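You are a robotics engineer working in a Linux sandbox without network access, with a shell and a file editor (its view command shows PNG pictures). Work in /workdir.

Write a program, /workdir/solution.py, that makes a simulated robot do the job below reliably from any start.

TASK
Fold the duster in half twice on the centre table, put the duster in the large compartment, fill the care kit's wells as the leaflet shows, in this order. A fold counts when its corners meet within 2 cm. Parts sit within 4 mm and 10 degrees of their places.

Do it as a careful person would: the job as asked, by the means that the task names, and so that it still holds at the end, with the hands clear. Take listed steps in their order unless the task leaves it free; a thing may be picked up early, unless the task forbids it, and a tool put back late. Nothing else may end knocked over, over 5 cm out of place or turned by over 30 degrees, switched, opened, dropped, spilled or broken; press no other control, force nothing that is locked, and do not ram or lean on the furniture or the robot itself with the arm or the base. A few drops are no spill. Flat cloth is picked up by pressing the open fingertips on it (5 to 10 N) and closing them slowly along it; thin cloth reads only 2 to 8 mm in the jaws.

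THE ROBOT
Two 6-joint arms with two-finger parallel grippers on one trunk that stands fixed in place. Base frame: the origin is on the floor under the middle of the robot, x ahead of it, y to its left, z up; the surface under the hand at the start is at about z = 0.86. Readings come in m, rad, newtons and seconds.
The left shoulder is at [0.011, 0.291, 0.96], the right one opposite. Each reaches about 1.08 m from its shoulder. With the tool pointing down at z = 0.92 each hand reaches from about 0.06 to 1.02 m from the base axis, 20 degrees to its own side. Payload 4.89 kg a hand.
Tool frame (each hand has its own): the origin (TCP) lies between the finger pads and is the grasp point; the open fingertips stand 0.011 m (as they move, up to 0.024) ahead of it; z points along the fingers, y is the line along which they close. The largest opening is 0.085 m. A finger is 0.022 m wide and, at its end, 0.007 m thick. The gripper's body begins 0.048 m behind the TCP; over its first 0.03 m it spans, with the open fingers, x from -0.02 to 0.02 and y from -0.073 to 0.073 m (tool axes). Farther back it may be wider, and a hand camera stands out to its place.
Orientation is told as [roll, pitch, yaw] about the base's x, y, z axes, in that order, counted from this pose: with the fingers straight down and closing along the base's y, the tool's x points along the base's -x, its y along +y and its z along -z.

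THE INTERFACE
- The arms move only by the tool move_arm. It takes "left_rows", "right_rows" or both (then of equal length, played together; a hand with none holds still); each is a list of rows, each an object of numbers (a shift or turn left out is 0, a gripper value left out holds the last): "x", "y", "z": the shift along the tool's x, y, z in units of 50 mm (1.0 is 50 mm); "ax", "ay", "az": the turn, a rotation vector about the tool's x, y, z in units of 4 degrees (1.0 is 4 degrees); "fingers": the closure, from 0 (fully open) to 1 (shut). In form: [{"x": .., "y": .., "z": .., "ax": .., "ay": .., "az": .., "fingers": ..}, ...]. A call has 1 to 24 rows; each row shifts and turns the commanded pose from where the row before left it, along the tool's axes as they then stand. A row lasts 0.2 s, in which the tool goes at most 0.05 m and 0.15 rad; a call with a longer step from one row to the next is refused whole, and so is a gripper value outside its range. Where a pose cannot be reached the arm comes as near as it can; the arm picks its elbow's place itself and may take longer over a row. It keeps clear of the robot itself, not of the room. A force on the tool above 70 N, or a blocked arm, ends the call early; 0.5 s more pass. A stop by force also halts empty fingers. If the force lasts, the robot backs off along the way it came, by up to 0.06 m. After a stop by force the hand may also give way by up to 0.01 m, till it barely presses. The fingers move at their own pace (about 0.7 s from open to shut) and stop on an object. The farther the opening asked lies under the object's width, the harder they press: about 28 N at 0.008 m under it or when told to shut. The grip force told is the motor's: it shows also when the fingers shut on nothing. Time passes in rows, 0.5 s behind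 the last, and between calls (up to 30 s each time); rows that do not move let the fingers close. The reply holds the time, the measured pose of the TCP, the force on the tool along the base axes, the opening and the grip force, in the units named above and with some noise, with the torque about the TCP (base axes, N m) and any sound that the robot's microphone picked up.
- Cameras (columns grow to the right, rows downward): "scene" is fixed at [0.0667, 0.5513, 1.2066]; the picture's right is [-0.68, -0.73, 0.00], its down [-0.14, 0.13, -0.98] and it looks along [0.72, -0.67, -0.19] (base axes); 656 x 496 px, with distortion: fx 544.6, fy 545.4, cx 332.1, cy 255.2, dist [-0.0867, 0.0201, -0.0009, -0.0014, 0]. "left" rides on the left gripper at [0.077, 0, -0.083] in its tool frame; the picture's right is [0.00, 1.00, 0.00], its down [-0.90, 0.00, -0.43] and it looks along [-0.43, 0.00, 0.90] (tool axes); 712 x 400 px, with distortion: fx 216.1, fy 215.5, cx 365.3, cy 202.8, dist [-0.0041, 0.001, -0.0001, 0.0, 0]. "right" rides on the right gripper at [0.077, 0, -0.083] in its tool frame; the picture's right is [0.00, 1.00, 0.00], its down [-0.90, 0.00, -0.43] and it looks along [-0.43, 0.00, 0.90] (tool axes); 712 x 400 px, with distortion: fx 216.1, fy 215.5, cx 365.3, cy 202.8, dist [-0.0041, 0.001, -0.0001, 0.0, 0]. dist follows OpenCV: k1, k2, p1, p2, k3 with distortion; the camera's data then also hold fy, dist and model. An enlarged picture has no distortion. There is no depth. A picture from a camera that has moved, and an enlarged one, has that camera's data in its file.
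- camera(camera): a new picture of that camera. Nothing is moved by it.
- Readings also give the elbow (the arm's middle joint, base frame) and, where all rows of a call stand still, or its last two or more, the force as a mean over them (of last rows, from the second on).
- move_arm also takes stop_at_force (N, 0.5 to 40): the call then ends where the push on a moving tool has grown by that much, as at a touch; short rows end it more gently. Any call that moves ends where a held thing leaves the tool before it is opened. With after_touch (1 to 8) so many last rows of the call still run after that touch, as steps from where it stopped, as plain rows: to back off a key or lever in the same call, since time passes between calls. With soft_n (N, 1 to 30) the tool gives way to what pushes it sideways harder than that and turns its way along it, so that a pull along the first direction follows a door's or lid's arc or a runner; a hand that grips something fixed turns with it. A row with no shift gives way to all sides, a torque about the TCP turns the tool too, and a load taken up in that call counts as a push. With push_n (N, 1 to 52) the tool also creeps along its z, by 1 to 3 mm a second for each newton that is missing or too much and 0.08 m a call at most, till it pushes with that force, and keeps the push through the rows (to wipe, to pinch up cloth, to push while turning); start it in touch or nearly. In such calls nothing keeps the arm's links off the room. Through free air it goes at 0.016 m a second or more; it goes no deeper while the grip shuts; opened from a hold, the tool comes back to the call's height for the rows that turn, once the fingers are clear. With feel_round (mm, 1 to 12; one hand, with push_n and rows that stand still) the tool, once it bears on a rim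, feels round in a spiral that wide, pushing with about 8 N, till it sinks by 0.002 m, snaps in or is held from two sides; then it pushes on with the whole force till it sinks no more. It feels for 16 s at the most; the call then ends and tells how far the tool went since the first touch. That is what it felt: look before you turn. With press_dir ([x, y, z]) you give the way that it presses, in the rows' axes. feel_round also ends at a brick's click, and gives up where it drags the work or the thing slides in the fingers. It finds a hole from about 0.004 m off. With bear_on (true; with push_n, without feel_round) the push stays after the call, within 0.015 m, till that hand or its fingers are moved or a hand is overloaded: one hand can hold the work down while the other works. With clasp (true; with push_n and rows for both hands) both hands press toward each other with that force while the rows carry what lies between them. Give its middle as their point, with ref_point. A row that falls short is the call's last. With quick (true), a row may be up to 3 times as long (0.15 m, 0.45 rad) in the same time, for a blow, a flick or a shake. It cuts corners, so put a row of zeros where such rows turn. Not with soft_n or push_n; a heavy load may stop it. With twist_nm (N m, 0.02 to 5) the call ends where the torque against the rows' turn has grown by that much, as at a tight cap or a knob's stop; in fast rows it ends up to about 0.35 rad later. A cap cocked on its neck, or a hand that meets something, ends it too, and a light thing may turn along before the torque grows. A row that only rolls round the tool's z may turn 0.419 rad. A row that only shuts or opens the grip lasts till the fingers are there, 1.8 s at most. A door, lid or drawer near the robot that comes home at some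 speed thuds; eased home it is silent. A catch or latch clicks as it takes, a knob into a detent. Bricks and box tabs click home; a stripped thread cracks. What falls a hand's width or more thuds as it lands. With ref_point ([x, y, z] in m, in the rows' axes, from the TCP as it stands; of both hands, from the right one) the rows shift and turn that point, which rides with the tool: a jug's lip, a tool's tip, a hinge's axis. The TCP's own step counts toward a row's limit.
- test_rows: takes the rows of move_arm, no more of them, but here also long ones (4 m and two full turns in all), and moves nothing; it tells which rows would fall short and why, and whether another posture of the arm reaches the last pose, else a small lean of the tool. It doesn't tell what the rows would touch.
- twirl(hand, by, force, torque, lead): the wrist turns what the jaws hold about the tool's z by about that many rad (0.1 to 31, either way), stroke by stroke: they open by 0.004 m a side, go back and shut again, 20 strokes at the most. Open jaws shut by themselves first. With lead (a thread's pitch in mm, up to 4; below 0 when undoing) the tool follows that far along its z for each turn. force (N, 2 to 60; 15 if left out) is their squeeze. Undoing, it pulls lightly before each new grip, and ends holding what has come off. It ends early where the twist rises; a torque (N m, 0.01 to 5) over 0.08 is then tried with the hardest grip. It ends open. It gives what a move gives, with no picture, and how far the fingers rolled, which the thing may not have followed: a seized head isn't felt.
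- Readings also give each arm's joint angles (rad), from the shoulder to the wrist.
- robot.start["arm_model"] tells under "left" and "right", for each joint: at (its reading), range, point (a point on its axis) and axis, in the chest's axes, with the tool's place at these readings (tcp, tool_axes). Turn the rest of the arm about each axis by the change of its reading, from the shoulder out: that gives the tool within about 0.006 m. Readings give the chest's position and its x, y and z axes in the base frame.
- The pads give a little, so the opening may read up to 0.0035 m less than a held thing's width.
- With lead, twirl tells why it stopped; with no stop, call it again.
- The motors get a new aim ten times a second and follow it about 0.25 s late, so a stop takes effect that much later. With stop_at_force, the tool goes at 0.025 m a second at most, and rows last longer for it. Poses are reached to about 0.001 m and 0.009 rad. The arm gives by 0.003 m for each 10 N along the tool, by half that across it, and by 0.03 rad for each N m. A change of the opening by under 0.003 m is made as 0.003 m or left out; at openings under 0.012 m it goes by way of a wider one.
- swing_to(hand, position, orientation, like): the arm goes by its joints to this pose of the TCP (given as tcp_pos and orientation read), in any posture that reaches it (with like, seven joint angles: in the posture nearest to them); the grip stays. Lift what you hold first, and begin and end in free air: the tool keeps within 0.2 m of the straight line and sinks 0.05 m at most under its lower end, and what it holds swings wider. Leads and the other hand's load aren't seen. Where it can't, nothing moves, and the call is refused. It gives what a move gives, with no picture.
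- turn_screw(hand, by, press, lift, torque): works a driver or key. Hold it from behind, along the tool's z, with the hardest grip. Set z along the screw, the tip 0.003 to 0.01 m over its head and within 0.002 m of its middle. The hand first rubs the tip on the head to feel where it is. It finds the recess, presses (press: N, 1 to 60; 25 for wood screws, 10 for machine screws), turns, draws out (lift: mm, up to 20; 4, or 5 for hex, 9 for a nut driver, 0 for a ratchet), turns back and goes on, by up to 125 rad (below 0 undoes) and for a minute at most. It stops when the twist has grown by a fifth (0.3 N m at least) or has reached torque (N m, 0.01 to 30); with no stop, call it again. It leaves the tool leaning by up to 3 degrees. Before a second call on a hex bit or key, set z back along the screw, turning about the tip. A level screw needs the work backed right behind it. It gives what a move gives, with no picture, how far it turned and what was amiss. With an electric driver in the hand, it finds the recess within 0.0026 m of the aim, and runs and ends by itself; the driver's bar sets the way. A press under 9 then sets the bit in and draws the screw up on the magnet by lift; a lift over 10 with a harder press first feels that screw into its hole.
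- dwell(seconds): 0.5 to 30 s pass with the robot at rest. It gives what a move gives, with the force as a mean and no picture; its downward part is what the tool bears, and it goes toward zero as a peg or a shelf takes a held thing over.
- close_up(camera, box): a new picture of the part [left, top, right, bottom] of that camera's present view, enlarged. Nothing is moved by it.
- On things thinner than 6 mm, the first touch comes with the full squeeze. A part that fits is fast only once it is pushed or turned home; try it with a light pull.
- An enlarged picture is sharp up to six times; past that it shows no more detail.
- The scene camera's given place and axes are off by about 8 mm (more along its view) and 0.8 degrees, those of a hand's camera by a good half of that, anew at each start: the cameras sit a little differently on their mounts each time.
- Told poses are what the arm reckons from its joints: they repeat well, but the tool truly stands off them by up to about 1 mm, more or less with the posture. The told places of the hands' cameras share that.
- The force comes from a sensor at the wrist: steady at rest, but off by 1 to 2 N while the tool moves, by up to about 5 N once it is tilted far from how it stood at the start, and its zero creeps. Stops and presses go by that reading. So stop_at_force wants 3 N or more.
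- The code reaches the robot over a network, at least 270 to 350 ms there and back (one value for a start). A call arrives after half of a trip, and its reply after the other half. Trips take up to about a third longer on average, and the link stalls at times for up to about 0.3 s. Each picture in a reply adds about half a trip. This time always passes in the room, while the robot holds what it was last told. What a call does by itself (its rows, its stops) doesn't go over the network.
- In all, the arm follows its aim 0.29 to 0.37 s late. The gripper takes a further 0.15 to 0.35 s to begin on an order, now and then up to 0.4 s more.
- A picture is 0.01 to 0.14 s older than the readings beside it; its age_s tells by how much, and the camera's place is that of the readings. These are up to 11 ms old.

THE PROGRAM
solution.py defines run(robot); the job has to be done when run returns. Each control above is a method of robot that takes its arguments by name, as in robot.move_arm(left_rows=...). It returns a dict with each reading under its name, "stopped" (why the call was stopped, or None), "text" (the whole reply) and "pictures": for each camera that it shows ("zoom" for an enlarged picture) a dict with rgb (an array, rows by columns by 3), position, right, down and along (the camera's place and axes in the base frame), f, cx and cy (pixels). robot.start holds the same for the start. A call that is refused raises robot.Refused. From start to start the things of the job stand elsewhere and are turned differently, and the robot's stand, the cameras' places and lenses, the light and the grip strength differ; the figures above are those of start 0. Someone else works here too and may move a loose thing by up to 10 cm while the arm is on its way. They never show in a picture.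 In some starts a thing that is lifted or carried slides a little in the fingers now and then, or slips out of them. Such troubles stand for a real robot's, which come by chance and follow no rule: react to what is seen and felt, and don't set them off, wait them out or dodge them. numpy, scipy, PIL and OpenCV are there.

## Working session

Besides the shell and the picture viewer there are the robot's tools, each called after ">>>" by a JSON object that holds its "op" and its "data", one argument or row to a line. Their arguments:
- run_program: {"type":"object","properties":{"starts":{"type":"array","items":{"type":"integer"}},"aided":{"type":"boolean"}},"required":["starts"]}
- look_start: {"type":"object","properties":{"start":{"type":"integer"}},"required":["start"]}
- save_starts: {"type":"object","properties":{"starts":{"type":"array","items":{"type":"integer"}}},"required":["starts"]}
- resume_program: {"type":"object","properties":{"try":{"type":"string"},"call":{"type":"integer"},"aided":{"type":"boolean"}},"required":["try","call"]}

Start 0 reads:
time_s: 0.0
left_tcp_pos: [0.4576, 0.1254, 1.187]
left_orientation: [0.0, 0.0, 0.0]
left_contact_force: [0.0, 0.0, 0.0]
left_wrist_torque: [0.0, 0.0, 0.0]
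left_grip_width: 0.0853
left_grip_force: 0.1
left_joint angles: [0.363, -0.031, 0.0, 1.487, 1.456, 1.571, 0.363]
left_elbow: [0.0448, 0.418, 1.3849]
right_tcp_pos: [0.5431, -0.2773, 1.1448]
right_orientation: [0.0, 0.0, 0.0]
right_contact_force: [0.0, 0.0, 0.0]
right_wrist_torque: [0.0, 0.0, 0.0]
right_grip_width: 0.0853
right_grip_force: 0.1
right_joint angles: [0.017, -0.014, 0.0, 1.581, 1.566, 1.571, 0.017]
right_elbow: [0.054, -0.4128, 1.3851]
chest position: [0.0001, -0.0, 0.9599]
chest axes: [[1.0, 0.0, 0.0], [0.0, 1.0, 0.0], [0.0, 0.0, 1.0]]
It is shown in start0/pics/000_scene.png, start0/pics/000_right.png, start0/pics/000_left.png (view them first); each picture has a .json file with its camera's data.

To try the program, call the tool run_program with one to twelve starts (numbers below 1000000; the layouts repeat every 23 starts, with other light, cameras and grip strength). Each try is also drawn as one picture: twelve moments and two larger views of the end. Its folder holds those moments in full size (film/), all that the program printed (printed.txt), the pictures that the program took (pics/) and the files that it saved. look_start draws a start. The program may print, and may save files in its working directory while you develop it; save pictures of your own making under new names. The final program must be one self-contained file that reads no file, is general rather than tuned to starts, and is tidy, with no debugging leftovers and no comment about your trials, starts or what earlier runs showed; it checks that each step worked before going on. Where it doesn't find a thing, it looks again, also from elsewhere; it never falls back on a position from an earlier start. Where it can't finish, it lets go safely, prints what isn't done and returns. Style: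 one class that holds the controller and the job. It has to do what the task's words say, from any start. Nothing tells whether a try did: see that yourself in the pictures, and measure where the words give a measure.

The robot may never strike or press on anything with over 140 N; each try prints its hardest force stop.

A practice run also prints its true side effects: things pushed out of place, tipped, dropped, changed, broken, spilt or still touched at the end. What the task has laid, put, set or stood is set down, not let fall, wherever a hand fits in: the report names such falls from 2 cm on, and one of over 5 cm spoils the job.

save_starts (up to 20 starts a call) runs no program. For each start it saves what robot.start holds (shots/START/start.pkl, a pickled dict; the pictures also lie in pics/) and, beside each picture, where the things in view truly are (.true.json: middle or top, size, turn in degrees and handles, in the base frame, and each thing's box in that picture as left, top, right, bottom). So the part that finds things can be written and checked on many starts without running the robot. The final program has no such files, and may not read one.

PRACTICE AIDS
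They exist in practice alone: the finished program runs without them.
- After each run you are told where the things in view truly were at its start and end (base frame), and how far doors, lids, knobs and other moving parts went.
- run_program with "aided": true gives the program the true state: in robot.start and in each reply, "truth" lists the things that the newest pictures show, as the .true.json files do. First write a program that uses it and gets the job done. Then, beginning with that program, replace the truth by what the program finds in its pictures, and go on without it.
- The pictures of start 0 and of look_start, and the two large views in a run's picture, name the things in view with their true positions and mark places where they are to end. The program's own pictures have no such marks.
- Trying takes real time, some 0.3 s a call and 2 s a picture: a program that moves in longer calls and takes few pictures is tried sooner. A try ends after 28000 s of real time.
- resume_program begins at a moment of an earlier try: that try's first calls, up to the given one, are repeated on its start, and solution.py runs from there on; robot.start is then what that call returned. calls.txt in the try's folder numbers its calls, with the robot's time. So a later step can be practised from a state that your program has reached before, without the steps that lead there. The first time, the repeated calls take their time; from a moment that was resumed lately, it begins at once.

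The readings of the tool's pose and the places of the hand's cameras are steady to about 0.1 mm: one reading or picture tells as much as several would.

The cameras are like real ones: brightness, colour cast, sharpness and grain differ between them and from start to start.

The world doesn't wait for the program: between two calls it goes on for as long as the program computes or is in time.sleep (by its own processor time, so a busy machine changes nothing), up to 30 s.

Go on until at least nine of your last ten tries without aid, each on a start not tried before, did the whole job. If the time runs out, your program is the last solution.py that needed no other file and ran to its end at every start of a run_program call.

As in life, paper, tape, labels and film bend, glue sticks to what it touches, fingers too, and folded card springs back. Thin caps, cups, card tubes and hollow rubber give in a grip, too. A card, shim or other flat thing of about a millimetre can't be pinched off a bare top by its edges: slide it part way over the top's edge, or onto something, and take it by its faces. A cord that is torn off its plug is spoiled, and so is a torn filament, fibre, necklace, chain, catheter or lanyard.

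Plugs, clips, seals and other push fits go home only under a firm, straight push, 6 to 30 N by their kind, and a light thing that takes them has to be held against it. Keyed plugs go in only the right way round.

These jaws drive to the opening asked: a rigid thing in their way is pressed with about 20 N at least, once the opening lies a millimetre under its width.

```bash
cd /workdir; ls -laR . | head -50; cat start0/pics/*.json; nproc; free -g; python3 -c "import sys, numpy, scipy, cv2, PIL; print(sys.version, numpy.__version__, scipy.__version__, cv2.__version__, PIL.__version__)"
```

```text
.:
total 16
drwxr-xr-x  4 agent agent 4096 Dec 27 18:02 .
drwxr-xr-x 22 root  root  4096 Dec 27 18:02 ..
drwxr-xr-x  2 agent agent 4096 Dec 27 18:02 pics
drwxr-xr-x  3 agent agent 4096 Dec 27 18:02 start0

./pics:
total 8
drwxr-xr-x 2 agent agent 4096 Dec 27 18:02 .
drwxr-xr-x 4 agent agent 4096 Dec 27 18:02 ..

./start0:
total 12
drwxr-xr-x 3 agent agent 4096 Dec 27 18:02 .
drwxr-xr-x 4 agent agent 4096 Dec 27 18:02 ..
drwxr-xr-x 2 agent agent 4096 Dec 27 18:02 pics

./start0/pics:
total 1476
drwxr-xr-x 2 agent agent   4096 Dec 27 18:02 .
drwxr-xr-x 3 agent agent   4096 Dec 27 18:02 ..
-rw-r--r-- 1 agent agent    271 Jan  1  1970 000_left.json
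-rw-r--r-- 1 agent agent 459100 Jan  1  1970 000_left.png
-rw-r--r-- 1 agent agent    271 Jan  1  1970 000_right.json
-rw-r--r-- 1 agent agent 510398 Jan  1  1970 000_right.png
-rw-r--r-- 1 agent agent    279 Jan  1  1970 000_scene.json
-rw-r--r-- 1 agent agent 512968 Jan  1  1970 000_scene.png
{"position": [0.3797, 0.1245, 1.2705], "right": [-0.0011, 1.0, -0.0017], "down": [0.9032, 0.0017, 0.4292], "along": [0.4292, -0.001, -0.9032], "f": 216.1, "cx": 365.3, "cy": 202.8, "fy": 215.5, "dist": [-0.0041, 0.001, -0.0001, 0.0, 0], "model": "radial", "age_s": 0.037}{"position": [0.4669, -0.2767, 1.2283], "right": [-0.0011, 1.0, -0.0015], "down": [0.903, 0.0015, 0.4297], "along": [0.4297, -0.0009, -0.903], "f": 216.1, "cx": 365.3, "cy": 202.8, "fy": 215.5, "dist": [-0.0041, 0.001, -0.0001, 0.0, 0], "model": "radial", "age_s": 0.025}{"position": [0.0667, 0.5513, 1.2066], "right": [-0.6797, -0.7335, 0.0], "down": [-0.1404, 0.1301, -0.9815], "along": [0.7199, -0.6671, -0.1915], "f": 544.6, "cx": 332.1, "cy": 255.2, "fy": 545.4, "dist": [-0.0867, 0.0201, -0.0009, -0.0014, 0], "model": "radial", "age_s": 0.115}2
               total        used        free      shared  buff/cache   available
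Mem:               3           0           3           0           0           3
Swap:              0           0           0
3.13.15 (main, Aug  5 2026, 12:25:43) [GCC 15.3.0] 2.3.5 1.16.1 4.12.0 12.3.0
```

View /workdir/start0/pics/000_scene.png

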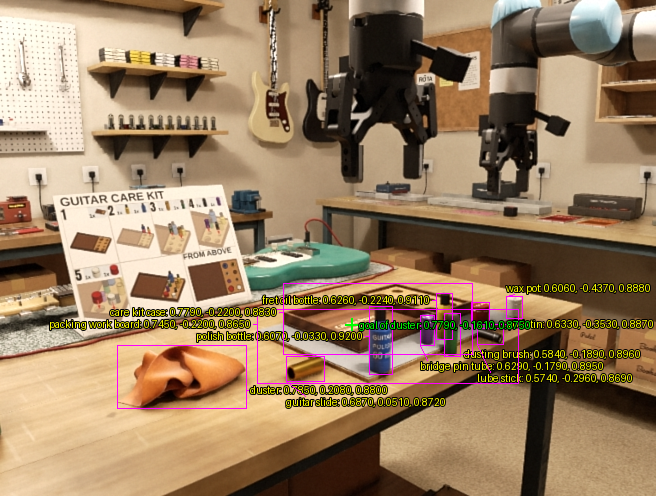

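View /workdir/start0/pics/000_right.png

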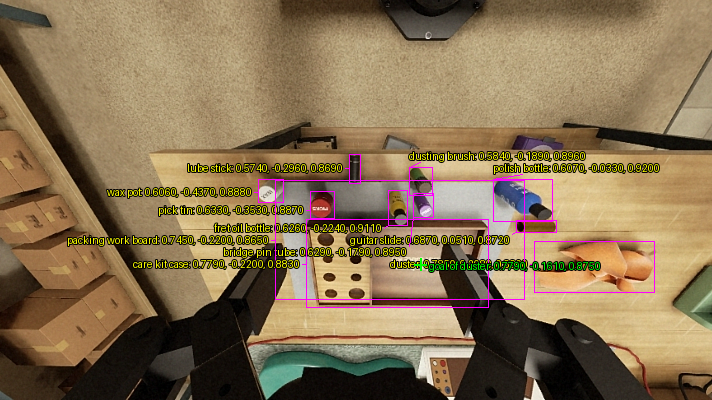

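View /workdir/start0/pics/000_left.png

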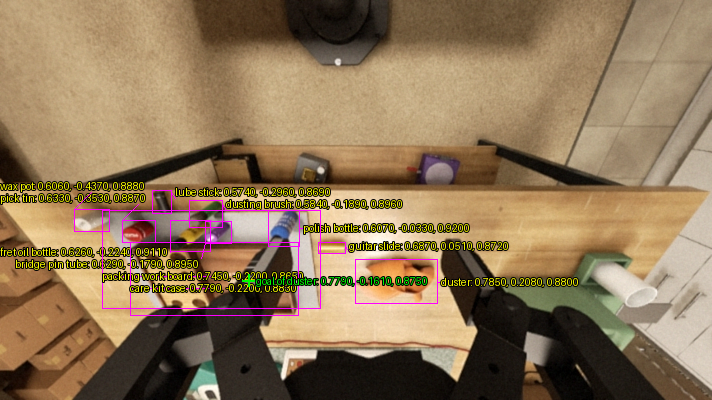

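>>> {"op": "save_starts", "data": {
  "starts": [0,1,2,3,4,5,6,7,8,9,10,11]
}}

```text
shots/0: start.pkl, pics/000_scene.true.json, pics/000_right.true.json, pics/000_left.true.json
shots/1: start.pkl, pics/000_scene.true.json, pics/000_right.true.json, pics/000_left.true.json
shots/2: start.pkl, pics/000_scene.true.json, pics/000_right.true.json, pics/000_left.true.json
shots/3: start.pkl, pics/000_scene.true.json, pics/000_right.true.json, pics/000_left.true.json
shots/4: start.pkl, pics/000_scene.true.json, pics/000_right.true.json, pics/000_left.true.json
shots/5: start.pkl, pics/000_scene.true.json, pics/000_right.true.json, pics/000_left.true.json
shots/6: start.pkl, pics/000_scene.true.json, pics/000_right.true.json, pics/000_left.true.json
shots/7: start.pkl, pics/000_scene.true.json, pics/000_right.true.json, pics/000_left.true.json
shots/8: start.pkl, pics/000_scene.true.json, pics/000_right.true.json, pics/000_left.true.json
shots/9: start.pkl, pics/000_scene.true.json, pics/000_right.true.json, pics/000_left.true.json
shots/10: start.pkl, pics/000_scene.true.json, pics/000_right.true.json, pics/000_left.true.json
shots/11: start.pkl, pics/000_scene.true.json, pics/000_right.true.json, pics/000_left.true.json
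```

```bash
cd /workdir; ls -R shots/0; cat shots/0/pics/000_scene.true.json; echo; python3 -c "
import pickle
d=pickle.load(open('shots/0/start.pkl','rb'))
for k,v in d.items():
    if k=='pictures':
        for c,p in v.items(): print(c,{a:(b if a!='rgb' else b.shape) for a,b in p.items()})
    else: print(k,':',v)
"
```

```text
shots/0:
pics
start.pkl

shots/0/pics:
000_left.json
000_left.png
000_left.true.json
000_right.json
000_right.png
000_right.true.json
000_scene.json
000_scene.png
000_scene.true.json
{"time_s": 0.0, "things": [{"name": "duster", "centre": [0.785, 0.208, 0.88], "corners": [[0.746, 0.293, 0.873], [0.749, 0.122, 0.868], [0.855, 0.131, 0.861], [0.791, 0.311, 0.861]], "top_z": 0.931, "own_corners": [[0.81, 0.099, 0.861], [0.827, 0.204, 0.861], [0.791, 0.311, 0.861], [0.749, 0.122, 0.868]], "lies_open": 0.21, "box": [117, 345, 246, 408]}, {"name": "centre table", "top": [1.015, 0.1, 0.86], "size": [1.46, 0.89], "yaw": 90.0}, {"name": "large compartment", "top": [0.779, -0.161, 0.875], "size": [0.202, 0.2], "yaw": -90.0}, {"name": "polish bottle", "centre": [0.607, -0.033, 0.92], "size": [0.034, 0.034, 0.1], "yaw": 64.0, "tilt": 0, "foot_top_z": [0.87, 0.97], "box": [369, 306, 392, 374]}, {"name": "fret oil bottle", "centre": [0.626, -0.224, 0.911], "size": [0.026, 0.026, 0.082], "yaw": 81.0, "tilt": 0, "foot_top_z": [0.87, 0.952], "box": [436, 293, 452, 339]}, {"name": "dusting brush", "centre": [0.584, -0.189, 0.896], "size": [0.024, 0.024, 0.072], "yaw": 15.0, "tilt": 0, "foot_top_z": [0.86, 0.932], "box": [444, 313, 460, 356]}, {"name": "guitar slide", "centre": [0.687, 0.051, 0.872], "size": [0.024, 0.024, 0.058], "yaw": 0.0, "tilt": 90, "foot_top_z": [0.857, 0.886], "box": [286, 356, 324, 381]}, {"name": "bridge pin tube", "centre": [0.629, -0.179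, 0.895], "size": [0.022, 0.022, 0.05], "yaw": 129.0, "tilt": 0, "foot_top_z": [0.87, 0.92], "box": [420, 315, 434, 345]}, {"name": "lube stick", "centre": [0.574, -0.296, 0.869], "size": [0.018, 0.018, 0.046], "yaw": 86.0, "tilt": 90, "foot_top_z": [0.856, 0.881], "box": [477, 328, 503, 344]}, {"name": "pick tin", "centre": [0.633, -0.353, 0.887], "size": [0.036, 0.036, 0.034], "yaw": -90.0, "tilt": 0, "foot_top_z": [0.87, 0.904], "box": [471, 302, 489, 324]}, {"name": "wax pot", "centre": [0.606, -0.437, 0.888], "size": [0.03, 0.03, 0.036], "yaw": -54.0, "tilt": 0, "foot_top_z": [0.87, 0.906], "box": [506, 296, 522, 318]}, {"name": "packing work board", "centre": [0.745, -0.22, 0.865], "size": [0.444, 0.296, 0.01], "yaw": -90.0, "tilt": 0, "foot_top_z": [0.86, 0.87], "box": [257, 309, 518, 383]}, {"name": "care kit case", "centre": [0.779, -0.22, 0.883], "size": [0.33, 0.21, 0.026], "yaw": -90.0, "tilt": 0, "foot_top_z": [0.87, 0.896], "box": [283, 283, 472, 354]}]}
stopped : None
text : time_s: 0.0
left_tcp_pos: [0.4576, 0.1254, 1.187]
left_orientation: [0.0, 0.0, 0.0]
left_contact_force: [0.0, 0.0, 0.0]
left_wrist_torque: [0.0, 0.0, 0.0]
left_grip_width: 0.0853
left_grip_force: 0.1
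left_joint angles: [0.363, -0.031, 0.0, 1.487, 1.456, 1.571, 0.363]
left_elbow: [0.0448, 0.418, 1.3849]
right_tcp_pos: [0.5431, -0.2773, 1.1448]
right_orientation: [0.0, 0.0, 0.0]
right_contact_force: [0.0, 0.0, 0.0]
right_wrist_torque: [0.0, 0.0, 0.0]
right_grip_width: 0.0853
right_grip_force: 0.1
right_joint angles: [0.017, -0.014, 0.0, 1.581, 1.566, 1.571, 0.017]
right_elbow: [0.054, -0.4128, 1.3851]
chest position: [0.0001, -0.0, 0.9599]
chest axes: [[1.0, 0.0, 0.0], [0.0, 1.0, 0.0], [0.0, 0.0, 1.0]]
time_s : 0.0
left_tcp_pos : [0.4576, 0.1254, 1.187]
left_orientation : [0.0, 0.0, 0.0]
left_contact_force : [0.0, 0.0, 0.0]
left_wrist_torque : [0.0, 0.0, 0.0]
left_grip_width : 0.0853
left_grip_force : 0.1
left_joint angles : [0.363, -0.031, 0.0, 1.487, 1.456, 1.571, 0.363]
left_elbow : [0.0448, 0.418, 1.3849]
right_tcp_pos : [0.5431, -0.2773, 1.1448]
right_orientation : [0.0, 0.0, 0.0]
right_contact_force : [0.0, 0.0, 0.0]
right_wrist_torque : [0.0, 0.0, 0.0]
right_grip_width : 0.0853
right_grip_force : 0.1
right_joint angles : [0.017, -0.014, 0.0, 1.581, 1.566, 1.571, 0.017]
right_elbow : [0.054, -0.4128, 1.3851]
chest position : [0.0001, -0.0, 0.9599]
chest axes : [[1.0, 0.0, 0.0], [0.0, 1.0, 0.0], [0.0, 0.0, 1.0]]
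scene {'position': array([0.0667, 0.5513, 1.2066]), 'right': array([-0.6797, -0.7335,  0.    ]), 'down': array([-0.1404,  0.1301, -0.9815]), 'along': array([ 0.7199, -0.6671, -0.1915]), 'f': 544.6, 'cx': 332.1, 'cy': 255.2, 'fy': 545.4, 'dist': array([-0.0867,  0.0201, -0.0009, -0.0014,  0.    ]), 'model': 'radial', 'age_s': 0.115, 'rgb': (496, 656, 3)}
right {'position': array([ 0.4669, -0.2767,  1.2283]), 'right': array([-0.0011,  1.    , -0.0015]), 'down': array([0.903 , 0.0015, 0.4297]), 'along': array([ 4.297e-01, -9.000e-04, -9.030e-01]), 'f': 216.1, 'cx': 365.3, 'cy': 202.8, 'fy': 215.5, 'dist': array([-0.0041,  0.001 , -0.0001,  0.    ,  0.    ]), 'model': 'radial', 'age_s': 0.025, 'rgb': (400, 712, 3)}
left {'position': array([0.3797, 0.1245, 1.2705]), 'right': array([-0.0011,  1.    , -0.0017]), 'down': array([0.9032, 0.0017, 0.4292]), 'along': array([ 0.4292, -0.001 , -0.9032]), 'f': 216.1, 'cx': 365.3, 'cy': 202.8, 'fy': 215.5, 'dist': array([-0.0041,  0.001 , -0.0001,  0.    ,  0.    ]), 'model': 'radial', 'age_s': 0.037, 'rgb': (400, 712, 3)}
arm_model : {'left': {'at': [0.36355, -0.03089, 0.0, 1.48772, 1.4563, 1.57062, 0.36355], 'range': [[-2.96706, 2.96706], [-1.65806, 1.95477], [0.0, 0.0], [0.03491, 2.86234], [-1.15192, 4.76475], [-2.96706, 2.96706], [-3.05433, 3.05433]], 'point': [[0.06, 0.42, 0.0], [0.0109, 0.291, 0.0], [0.0109, 0.291, 0.0], [0.0453, 0.4181, 0.4248], [0.4093, 0.2796, 0.4693], [0.3641, 0.1609, 0.4693], [0.4575, 0.1253, 0.3693]], 'axis': [[0.0, 0.0, -1.0], [0.3557, 0.9346, 0.0], [0.0, 0.0, 0.0], [0.3557, 0.9346, 0.0], [-0.3557, -0.9346, 0.0], [0.9346, -0.3557, -0.0006], [0.0006, 0.0, 1.0]], 'slides': [False, False, False, False, False, False, False], 'tcp': [0.4574, 0.1253, 0.2272], 'tool_axes': [[-1.0, 0.0001, 0.0006], [0.0001, 1.0, 0.0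], [-0.0006, 0.0, -1.0]]}, 'right': {'at': [0.01815, -0.01449, 0.0, 1.58092, 1.56608, 1.57097, 0.01798], 'range': [[-2.96706, 2.96706], [-1.65806, 1.95477], [0.0, 0.0], [0.03491, 2.86234], [-1.15192, 4.76475], [-2.96706, 2.96706], [-3.05433, 3.05433]], 'point': [[0.06, -0.42, 0.0], [0.0575, -0.282, 0.0], [0.0575, -0.282, 0.0], [0.0537, -0.4131, 0.425], [0.4456, -0.406, 0.4267], [0.4433, -0.279, 0.4267], [0.5433, -0.2772, 0.3267]], 'axis': [[0.0, 0.0, 1.0], [-0.0182, 0.9998, 0.0], [0.0, 0.0, 0.0], [-0.0182, 0.9998, 0.0], [0.0182, -0.9998, 0.0], [-0.9998, -0.0182, 0.0002], [-0.0002, -0.0002, -1.0]], 'slides': [False, False, False, False, False, False, False], 'tcp': [0.5433, -0.2772, 0.1846], 'tool_axes': [[-1.0, -0.0002, 0.0002], [-0.0002, 1.0, -0.0002], [-0.0002, -0.0002, -1.0]]}}
```

>>> {"op": "save_starts", "data": {
  "starts": [12,13,14,15,16,17,18,19,20,21,22]
}}

```text
shots/12: start.pkl, pics/000_scene.true.json, pics/000_right.true.json, pics/000_left.true.json
shots/13: start.pkl, pics/000_scene.true.json, pics/000_right.true.json, pics/000_left.true.json
shots/14: start.pkl, pics/000_scene.true.json, pics/000_right.true.json, pics/000_left.true.json
shots/15: start.pkl, pics/000_scene.true.json, pics/000_right.true.json, pics/000_left.true.json
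shots/16: start.pkl, pics/000_scene.true.json, pics/000_right.true.json, pics/000_left.true.json
shots/17: start.pkl, pics/000_scene.true.json, pics/000_right.true.json, pics/000_left.true.json
shots/18: start.pkl, pics/000_scene.true.json, pics/000_right.true.json, pics/000_left.true.json
shots/19: start.pkl, pics/000_scene.true.json, pics/000_right.true.json, pics/000_left.true.json
shots/20: start.pkl, pics/000_scene.true.json, pics/000_right.true.json, pics/000_left.true.json
shots/21: start.pkl, pics/000_scene.true.json, pics/000_right.true.json, pics/000_left.true.json
shots/22: start.pkl, pics/000_scene.true.json, pics/000_right.true.json, pics/000_left.true.json
```

```bash
cd /workdir; mkdir -p v; python3 -c "
import cv2, numpy as np
for cam,n in (('scene',6),('right',6),('left',6)):
  for k in range(0,12,n):
    ims=[cv2.imread(f'shots/{s}/pics/000_{cam}.png') for s in range(k,k+n)]
    rows=[np.hstack(ims[i:i+2]) for i in range(0,n,2)]
    cv2.imwrite(f'v/{cam}{k}.png',np.vstack(rows))
"
```

```text
(no output)
```

View /workdir/v/scene0.png

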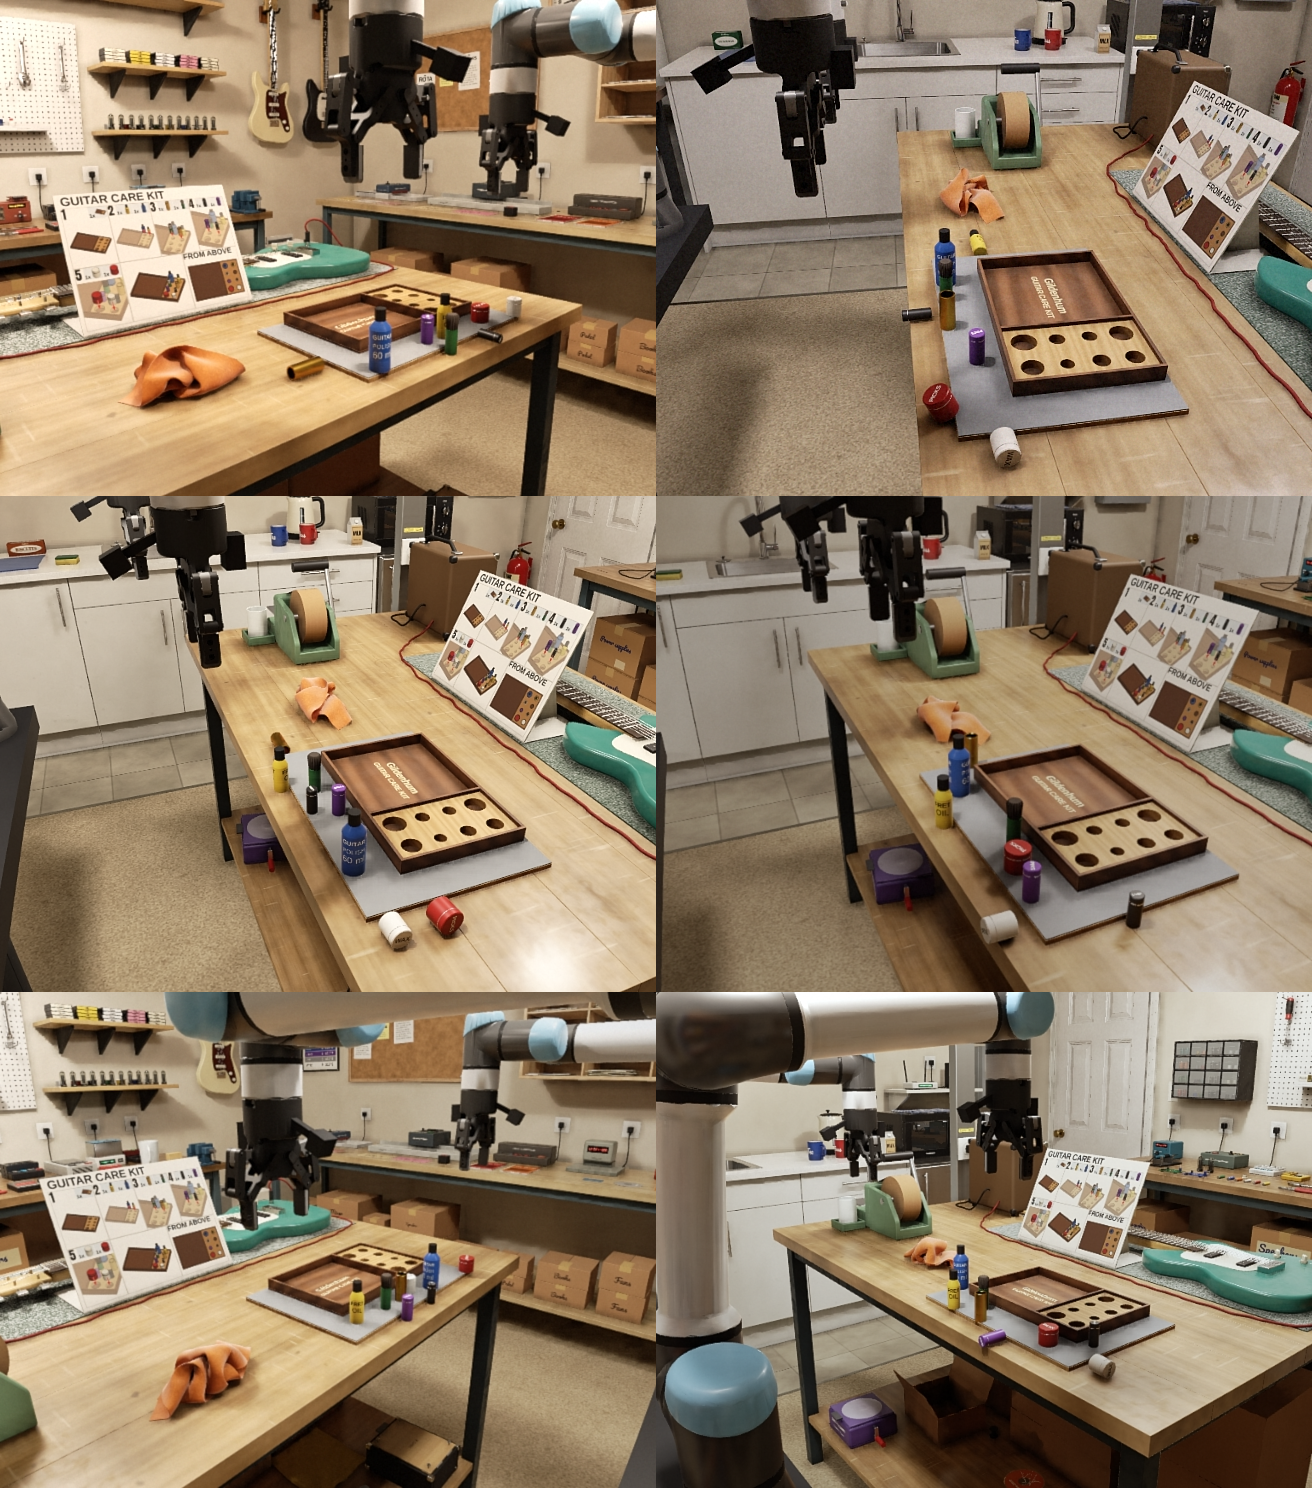

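View /workdir/v/right0.png

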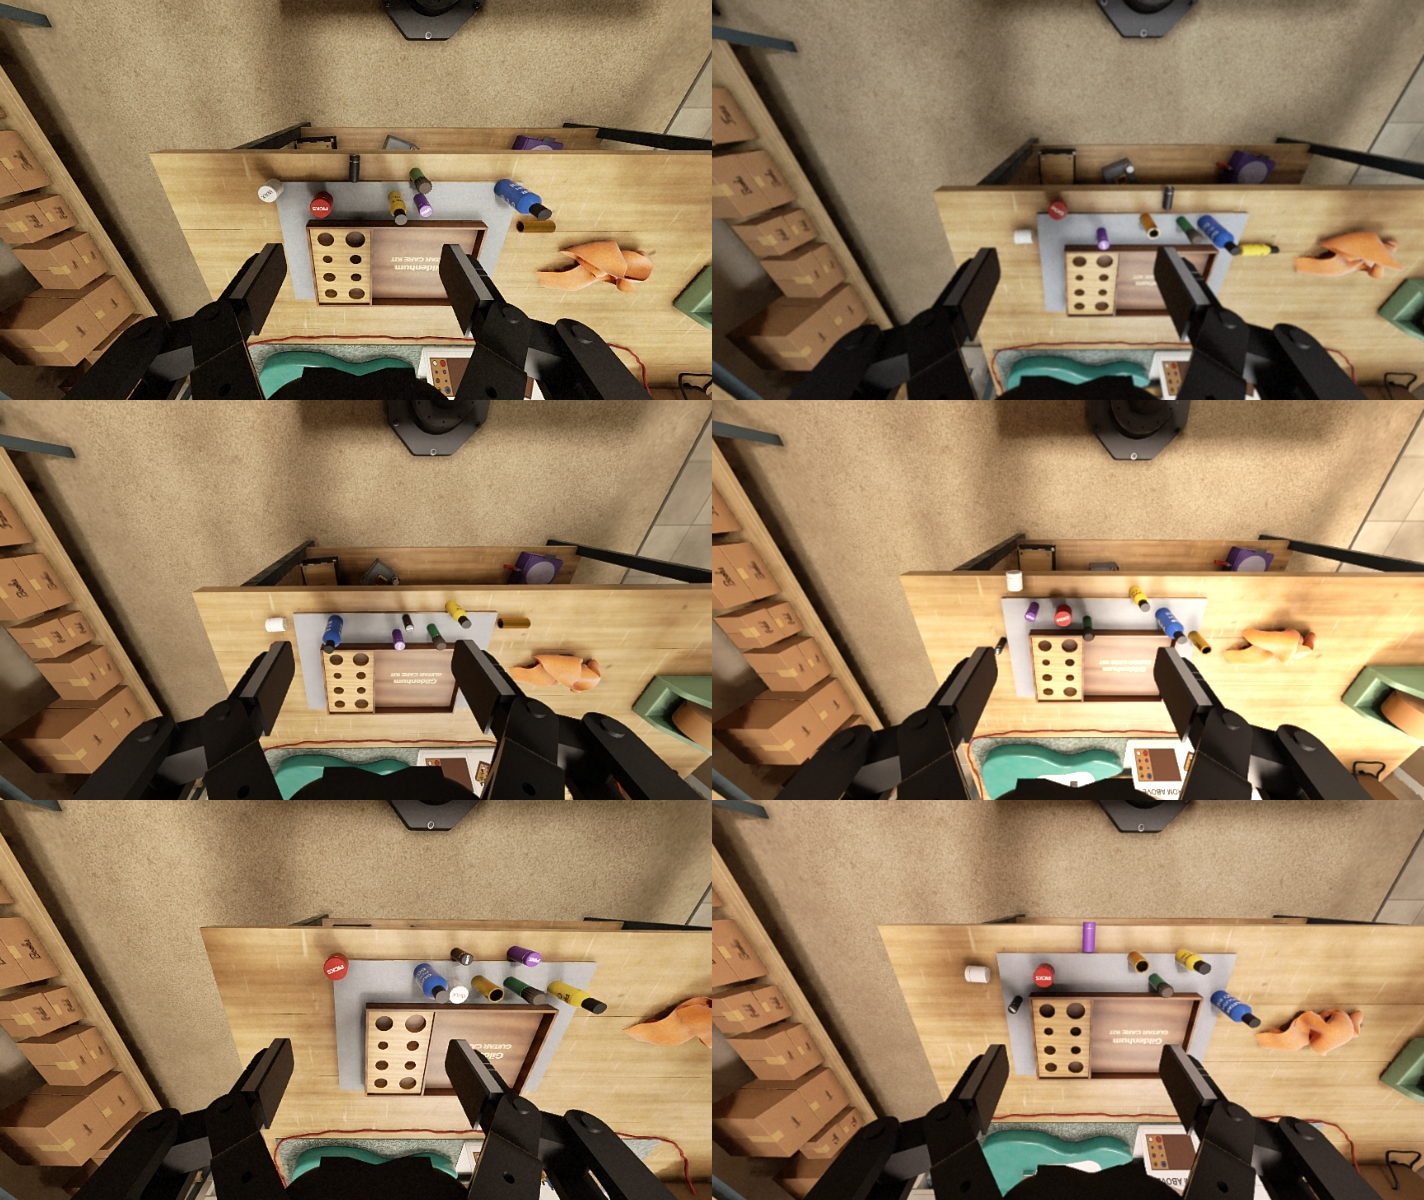

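```bash
cd /workdir; python3 -c "
import json,pickle,numpy as np
for s in range(23):
    T={}
    for c in ('scene','left','right'):
        for t in json.load(open(f'shots/{s}/pics/000_{c}.true.json'))['things']: T[t['name']]=t
    d=pickle.load(open(f'shots/{s}/start.pkl','rb'))
    du=T['duster']
    print(s,'table',T['centre table']['top'],T['centre table']['size'],T['centre table']['yaw'],'case',T['care kit case']['centre'],T['care kit case']['size'],T['care kit case']['yaw'],'comp',T['large compartment']['top'],T['large compartment']['size'],'du',du['centre'],du['top_z'],du['lies_open'], len(T))
"
```

```text
0 table [1.015, 0.1, 0.86] [1.46, 0.89] 90.0 case [0.779, -0.22, 0.883] [0.33, 0.21, 0.026] -90.0 comp [0.779, -0.161, 0.875] [0.202, 0.2] du [0.785, 0.208, 0.88] 0.931 0.21 13Traceback (most recent call last):
  File "<string>", line 9, in <module>
    print(s,'table',T['centre table']['top'],T['centre table']['size'],T['centre table']['yaw'],'case',T['care kit case']['centre'],T['care kit case']['size'],T['care kit case']['yaw'],'comp',T['large compartment']['top'],T['large compartment']['size'],'du',du['centre'],du['top_z'],du['lies_open'], len(T))
                                                                                                       ~^^^^^^^^^^^^^^^^^
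KeyError: 'care kit case'
```

```bash
cd /workdir; cat > tr.py <<'E'
import json,pickle,numpy as np
def truth(s):
    T={}
    for c in ('scene','left','right'):
        for t in json.load(open(f'shots/{s}/pics/000_{c}.true.json'))['things']: T[t['name']]=t
    return T
E
python3 -c "
from tr import *
for s in range(23):
    T=truth(s)
    d=pickle.load(open(f'shots/{s}/start.pkl','rb'))
    du=T['duster']
    print(s,'table',T['centre table']['top'],T['centre table']['yaw'],'comp',T['large compartment']['top'],T['large compartment']['size'],T['large compartment']['yaw'],'du',du['centre'],du['top_z'],du['lies_open'], len(T), d['pictures']['scene']['position'])
print(truth(1).keys())
"
```

```text
0 table [1.015, 0.1, 0.86] 90.0 comp [0.779, -0.161, 0.875] [0.202, 0.2] -90.0 du [0.785, 0.208, 0.88] 0.931 0.21 13 [0.0667 0.5513 1.2066]
1 table [1.115, 0.15, 0.86] 90.0 comp [0.879, -0.111, 0.875] [0.202, 0.2] -90.0 du [0.804, 0.313, 0.881] 0.933 0.21 12 [ 0.6507 -0.9225  1.3932]
2 table [1.065, 0.05, 0.86] 90.0 comp [0.829, -0.211, 0.875] [0.202, 0.2] -90.0 du [0.811, 0.141, 0.88] 0.922 0.2 12 [ 0.4162 -0.971   1.4062]
3 table [1.015, 0.1, 0.86] 90.0 comp [0.779, -0.161, 0.875] [0.202, 0.2] -90.0 du [0.721, 0.187, 0.88] 0.918 0.2 13 [ 0.3177 -0.8902  1.3548]
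4 table [1.015, 0.2, 0.86] 90.0 comp [0.779, -0.061, 0.875] [0.202, 0.2] -90.0 du [0.703, 0.336, 0.882] 0.93 0.18 13 [0.1388 0.7119 1.3013]
5 table [1.015, 0.1, 0.86] 90.0 comp [0.779, -0.161, 0.875] [0.202, 0.2] -90.0 du [0.758, 0.214, 0.881] 0.932 0.17 13 [-0.085  -1.1058  1.3433]
6 table [1.015, 0.1, 0.86] 90.0 comp [0.779, -0.161, 0.875] [0.202, 0.2] -90.0 du [0.714, 0.224, 0.882] 0.927 0.21 13 [ 0.3363 -0.919   1.2935]
7 table [1.115, 0.15, 0.86] 90.0 comp [0.879, -0.111, 0.875] [0.202, 0.2] -90.0 du [0.884, 0.284, 0.883] 0.927 0.18 11 [ 0.0499 -1.0252  1.3121]
8 table [1.015, 0.15, 0.86] 90.0 comp [0.779, -0.111, 0.875] [0.202, 0.2] -90.0 du [0.721, 0.331, 0.88] 0.922 0.22 13 [0.5146 0.7705 1.4085]
9 table [1.015, 0.05, 0.86] 90.0 comp [0.779, -0.211, 0.875] [0.202, 0.2] -90.0 du [0.776, 0.134, 0.88] 0.92 0.2 13 [0.418  1.0104 1.4732]
10 table [1.015, 0.0, 0.86] 90.0 comp [0.779, -0.261, 0.875] [0.202, 0.2] -90.0 du [0.768, 0.151, 0.88] 0.932 0.23 13 [-0.1124 -1.1298  1.5003]
11 table [1.065, 0.0, 0.86] 90.0 comp [0.829, -0.261, 0.875] [0.202, 0.2] -90.0 du [0.774, 0.129, 0.88] 0.925 0.24 13 [0.5601 0.6853 1.2254]
12 table [1.065, 0.05, 0.86] 90.0 comp [0.829, -0.211, 0.875] [0.202, 0.2] -90.0 du [0.771, 0.233, 0.88] 0.93 0.23 13 [ 0.3985 -0.877   1.3311]
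13 table [1.065, 0.1, 0.86] 90.0 comp [0.829, -0.161, 0.875] [0.202, 0.2] -90.0 du [0.822, 0.185, 0.88] 0.919 0.22 11 [0.5328 0.7403 1.3748]
14 table [1.065, 0.2, 0.86] 90.0 comp [0.829, -0.061, 0.875] [0.202, 0.2] -90.0 du [0.717, 0.29, 0.882] 0.924 0.19 13 [ 0.2987 -1.1434  1.2437]
15 table [1.015, 0.1, 0.86] 90.0 comp [0.779, -0.161, 0.875] [0.202, 0.2] -90.0 du [0.707, 0.157, 0.876] 0.919 0.3 13 [0.2824 1.0629 1.3123]
16 table [1.065, 0.2, 0.86] 90.0 comp [0.829, -0.061, 0.875] [0.202, 0.2] -90.0 du [0.778, 0.281, 0.881] 0.922 0.2 13 [ 0.3976 -0.8221  1.3337]
17 table [1.015, 0.1, 0.86] 90.0 comp [0.779, -0.161, 0.875] [0.202, 0.2] -90.0 du [0.701, 0.211, 0.881] 0.921 0.2 13 [ 0.4195 -0.8757  1.4113]
18 table [1.015, 0.1, 0.86] 90.0 comp [0.779, -0.161, 0.875] [0.202, 0.2] -90.0 du [0.732, 0.224, 0.883] 0.941 0.19 12 [0.2497 0.6834 1.2461]
19 table [1.115, 0.1, 0.86] 90.0 comp [0.879, -0.161, 0.875] [0.202, 0.2] -90.0 du [0.786, 0.226, 0.881] 0.937 0.22 13 [0.4157 0.7131 1.257 ]
20 table [1.015, 0.1, 0.86] 90.0 comp [0.779, -0.161, 0.875] [0.202, 0.2] -90.0 du [0.768, 0.273, 0.88] 0.931 0.22 13 [0.6813 0.7805 1.3492]
21 table [1.015, 0.1, 0.86] 90.0 comp [0.779, -0.161, 0.875] [0.202, 0.2] -90.0 du [0.706, 0.252, 0.882] 0.923 0.18 13 [ 0.1727 -0.7852  1.3921]
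22 table [1.015, 0.15, 0.86] 90.0 comp [0.779, -0.111, 0.875] [0.202, 0.2] -90.0 du [0.689, 0.229, 0.882] 0.921 0.19 13 [0.6357 0.8261 1.3703]
dict_keys(['duster', 'centre table', 'large compartment', 'polish bottle', 'fret oil bottle', 'dusting brush', 'guitar slide', 'bridge pin tube', 'lube stick', 'pick tin', 'wax pot', 'packing work board'])
```

```bash
cd /workdir; python3 -c "
from tr import *
N=['polish bottle', 'fret oil bottle', 'dusting brush', 'guitar slide', 'bridge pin tube', 'lube stick', 'pick tin', 'wax pot']
for s in range(23):
    T=truth(s)
    c=np.array(T['large compartment']['top'])
    print(s,' | '.join('%s %.0f,%.0f%s'%(n[:4],(T[n]['centre'][0]-c[0])*1000,(T[n]['centre'][1]-c[1])*1000,(' L%d z%.0f'%(T[n]['yaw'],T[n]['centre'][2]*1000) if T[n]['tilt']>10 else '')) if n in T else n[:4]+' ?' for n in N))
"; python3 -c "
import cv2, numpy as np
for k in (0,12):
    ims=[cv2.imread(f'/workdir/shots/{s}/pics/000_right.png')[100:340,150:712] if s<23 else np.zeros((240,562,3),np.uint8) for s in range(k,k+12)]
    rows=[np.hstack(ims[i:i+3]) for i in range(0,12,3)]
    cv2.imwrite(f'/workdir/v/r{k}.png',np.vstack(rows))
"
```

```text
0 poli -172,128 | fret -153,-63 | dust -195,-28 | guit -92,212 L0 z872 | brid -150,-18 | lube -205,-135 L86 z869 | pick -146,-192 | wax  -173,-276
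1 poli -163,73 | fret -91,210 L1 z873 | dust -167,21 | guit -172,-54 | brid -140,-144 | lube -217,-13 L92 z869 | pick -198,-233 L60 z882 | wax  -130,-310 L-177 z875
2 poli -162,-189 | fret -195,61 | dust -146,22 | guit -156,203 L0 z872 | brid -132,-54 | lube -171,-36 | pick -91,-320 L-173 z878 | wax  -158,-317 L4 z875
3 poli -145,70 | fret -196,5 | dust -131,-96 | guit -90,151 | brid -164,-210 | lube -69,-293 | pick -151,-147 | wax  -223,-245 L-93 z875
4 poli -161,-128 | fret -137,104 | dust -146,22 | guit -146,-32 | brid -195,20 | lube -193,-76 | pick -176,-271 | wax  -136,-77
5 poli -93,152 | fret -177,60 | dust -134,15 | guit -174,-28 | brid -211,-111 L-90 z871 | lube -89,-250 | pick -146,-192 | wax  -143,-319 L-4 z875
6 poli -111,231 L0 z877 | fret -48,139 | dust -149,80 | guit -82,-270 | brid -216,-1 L-96 z871 | lube -191,47 | pick -215,-194 L-91 z878 | wax  -225,-69 L96 z875
7 poli -146,137 | fret -198,-85 | dust -168,35 | guit -150,-198 | brid -160,77 | lube -104,-271 | pick -146,-149 | wax  -200,-252 L-92 z875
8 poli -82,159 | fret -195,207 L15 z873 | dust -157,-169 | guit -170,-25 | brid -138,54 | lube -131,-220 | pick -90,-313 L2 z878 | wax  -154,-277
9 poli -98,231 L178 z877 | fret -181,-180 | dust -145,114 | guit -53,145 | brid -63,-260 | lube -211,10 L97 z869 | pick -198,-111 L74 z882 | wax  -105,-320 L2 z875
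10 poli -129,144 | fret -161,-92 | dust -146,22 | guit -50,139 | brid -194,-5 | lube -177,-165 | pick -72,-269 | wax  -143,-316 L6 z875
11 poli -73,145 | fret -176,134 | dust -141,86 | guit -181,-19 | brid -142,-73 | lube -70,-256 | pick -152,-219 | wax  -133,-280
12 poli -129,234 L1 z877 | fret -195,85 | dust -67,139 | guit -176,-23 | brid -209,-137 L-87 z871 | lube -163,39 | pick -146,-192 | wax  -223,-80 L-95 z875
13 poli -178,242 L180 z877 | fret -180,103 | dust -161,0 | guit -150,-145 | brid -144,-293 | lube -207,-91 L87 z869 | pick -162,-235 | wax  -61,-325 L178 z875
14 poli -146,137 | fret -69,205 L5 z873 | dust -176,15 | guit -146,-32 | brid -146,-85 | lube -165,68 | pick -219,-237 L87 z878 | wax  -52,-255
15 poli -114,226 L0 z877 | fret -50,137 | dust -195,118 | guit -161,-74 | brid -152,19 | lube -74,-278 | pick -146,-192 | wax  -206,-323 L93 z875
16 poli -78,148 | fret -180,-199 | dust -174,-257 | guit -174,13 | brid -194,110 | lube -193,-93 | pick -196,-143 L81 z882 | wax  -91,-275
17 poli -131,145 | fret -64,156 | dust -138,37 | guit -143,-23 | brid -89,-274 | lube -134,84 | pick -147,-163 | wax  -226,-84 L79 z875
18 poli -142,157 | fret -146,77 | dust -72,-253 | guit -166,-8 | brid -163,-120 | lube -72,139 | pick -146,-192 | wax  -173,-242
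19 poli -146,137 | fret -156,90 | dust -69,149 | guit -158,-145 | brid -130,-43 | lube -192,-260 | pick -63,-275 | wax  -153,-321 L176 z875
20 poli -146,137 | fret -137,-31 | dust -196,63 | guit -51,-261 | brid -138,25 | lube -82,193 L-6 z869 | pick -180,-130 | wax  -165,-251
21 poli -181,147 | fret -65,143 | dust -149,78 | guit -181,-21 | brid -209,-132 L90 z871 | lube -137,-179 | pick -67,-271 | wax  -164,-274
22 poli -173,150 | fret -163,79 | dust -146,204 L0 z871 | guit -195,-165 | brid -180,-120 | lube -205,32 L-90 z869 | pick -199,-245 L-134 z882 | wax  -73,-261
```

View /workdir/v/r12.png

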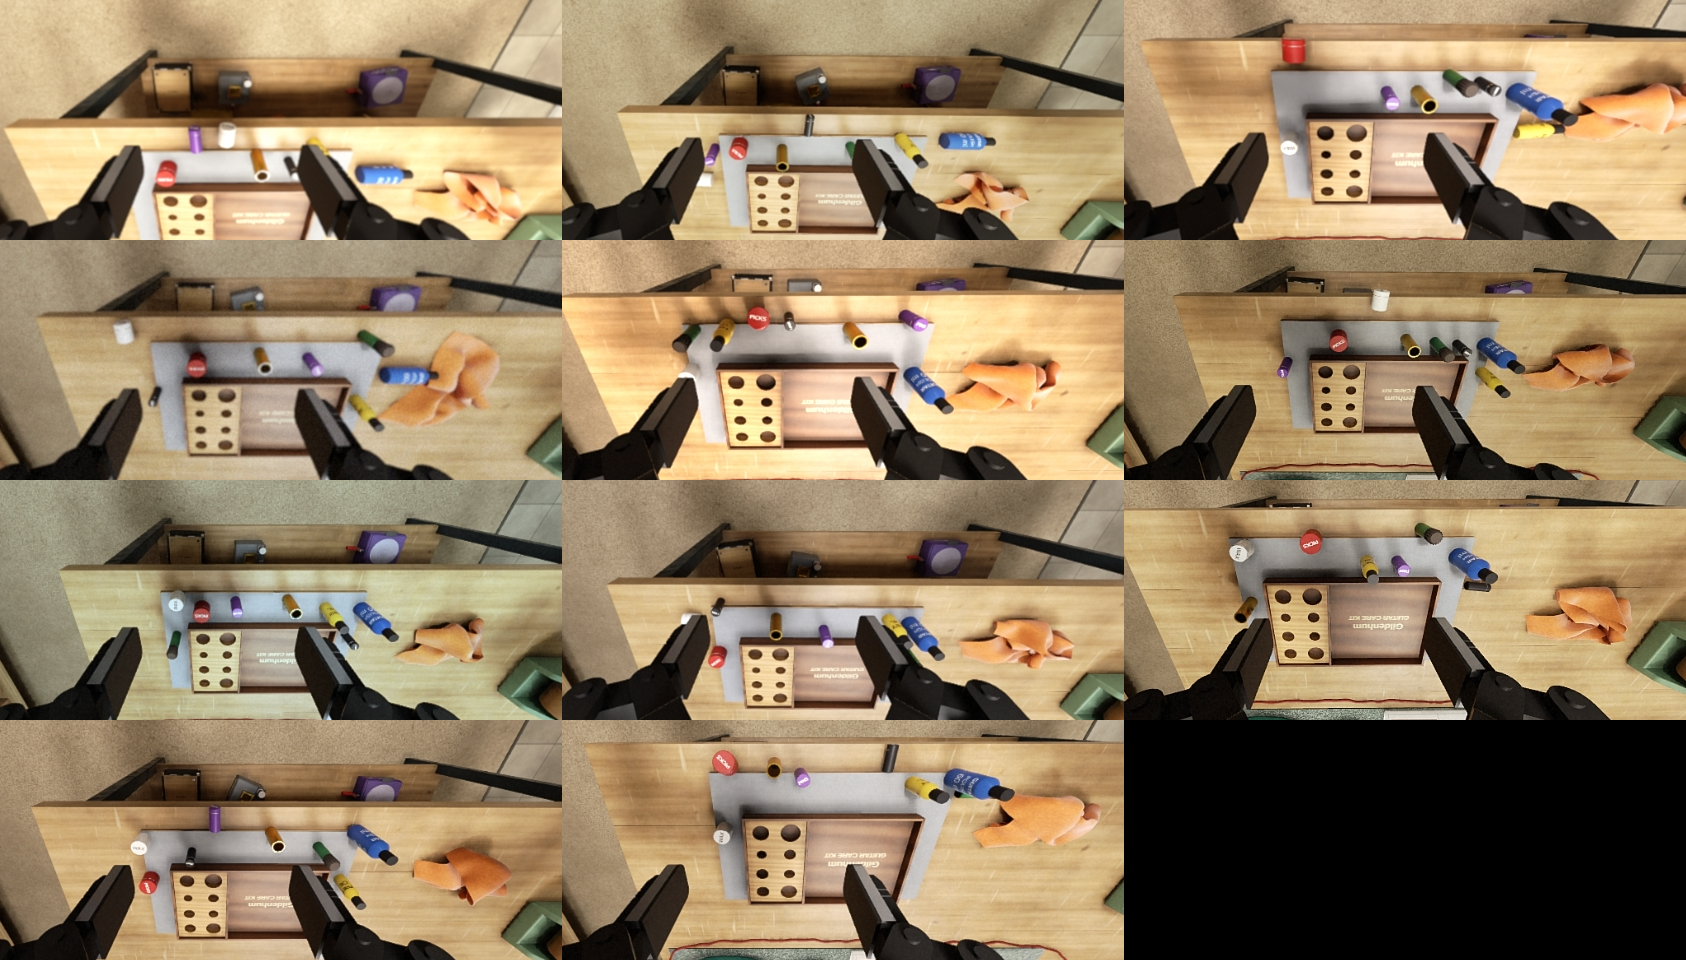

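```bash
cd /workdir; cat > solution.py <<'E'
import numpy as np, time, pickle
from scipy.spatial.transform import Rotation as Rot
R0=np.diag([-1.,1.,-1.])
def ori(rpy): return Rot.from_euler('xyz',rpy).as_matrix()@R0
def run(robot):
    st=dict(robot.start)
    def go(hand,p,R,f=None):
        p0=np.array(st[hand+'_tcp_pos']);Ra=ori(st[hand+'_orientation'])
        rv=Rot.from_matrix(Ra.T@R).as_rotvec()
        n=int(max(np.linalg.norm(p-p0)/0.045,np.linalg.norm(rv)/0.14))+1
        rows=[];Rc=Ra
        for i in range(n):
            d=Rc.T@((p-p0)/n)/0.05;a=np.degrees(rv/n)/4
            r=dict(x=d[0],y=d[1],z=d[2],ax=a[0],ay=a[1],az=a[2])
            if f is not None:r['fingers']=f
            rows.append({k:float(v) for k,v in r.items()})
            Rc=Rc@Rot.from_rotvec(rv/n).as_matrix()
        for i in range(0,n,24):
            t=time.time();o=robot.move_arm(**{hand+'_rows':rows[i:i+24]});st.update(o)
            print('move',time.time()-t,o['text'],list(o['pictures'].keys()) if 'pictures' in o else None)
    t=time.time();o=robot.close_up(camera='scene',box=[50,175,270,340]);print(time.time()-t,o['text'],{k:{a:(b if a!='rgb' else b.shape) for a,b in v.items()} for k,v in o['pictures'].items()})
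    print(dir(robot))
    go('right',np.array([0.76,-0.30,1.05]),ori([0,0.2,0]))
    t=time.time();o=robot.camera(camera='right');print(time.time()-t,o['text'])
    o=robot.close_up(camera='right',box=[250,60,480,260]);print({k:{a:(b if a!='rgb' else b.shape) for a,b in v.items()} for k,v in o['pictures'].items()})
    go('left',np.array([0.74,0.21,1.10]),ori([0,0.2,0]))
    o=robot.camera(camera='left')
    go('left',np.array([0.85,0.05,1.10]),ori([0,-0.6,0]))
    o=robot.camera(camera='left')
    o=robot.close_up(camera='left',box=[250,60,480,260])
E
```

```text
(no output)
```

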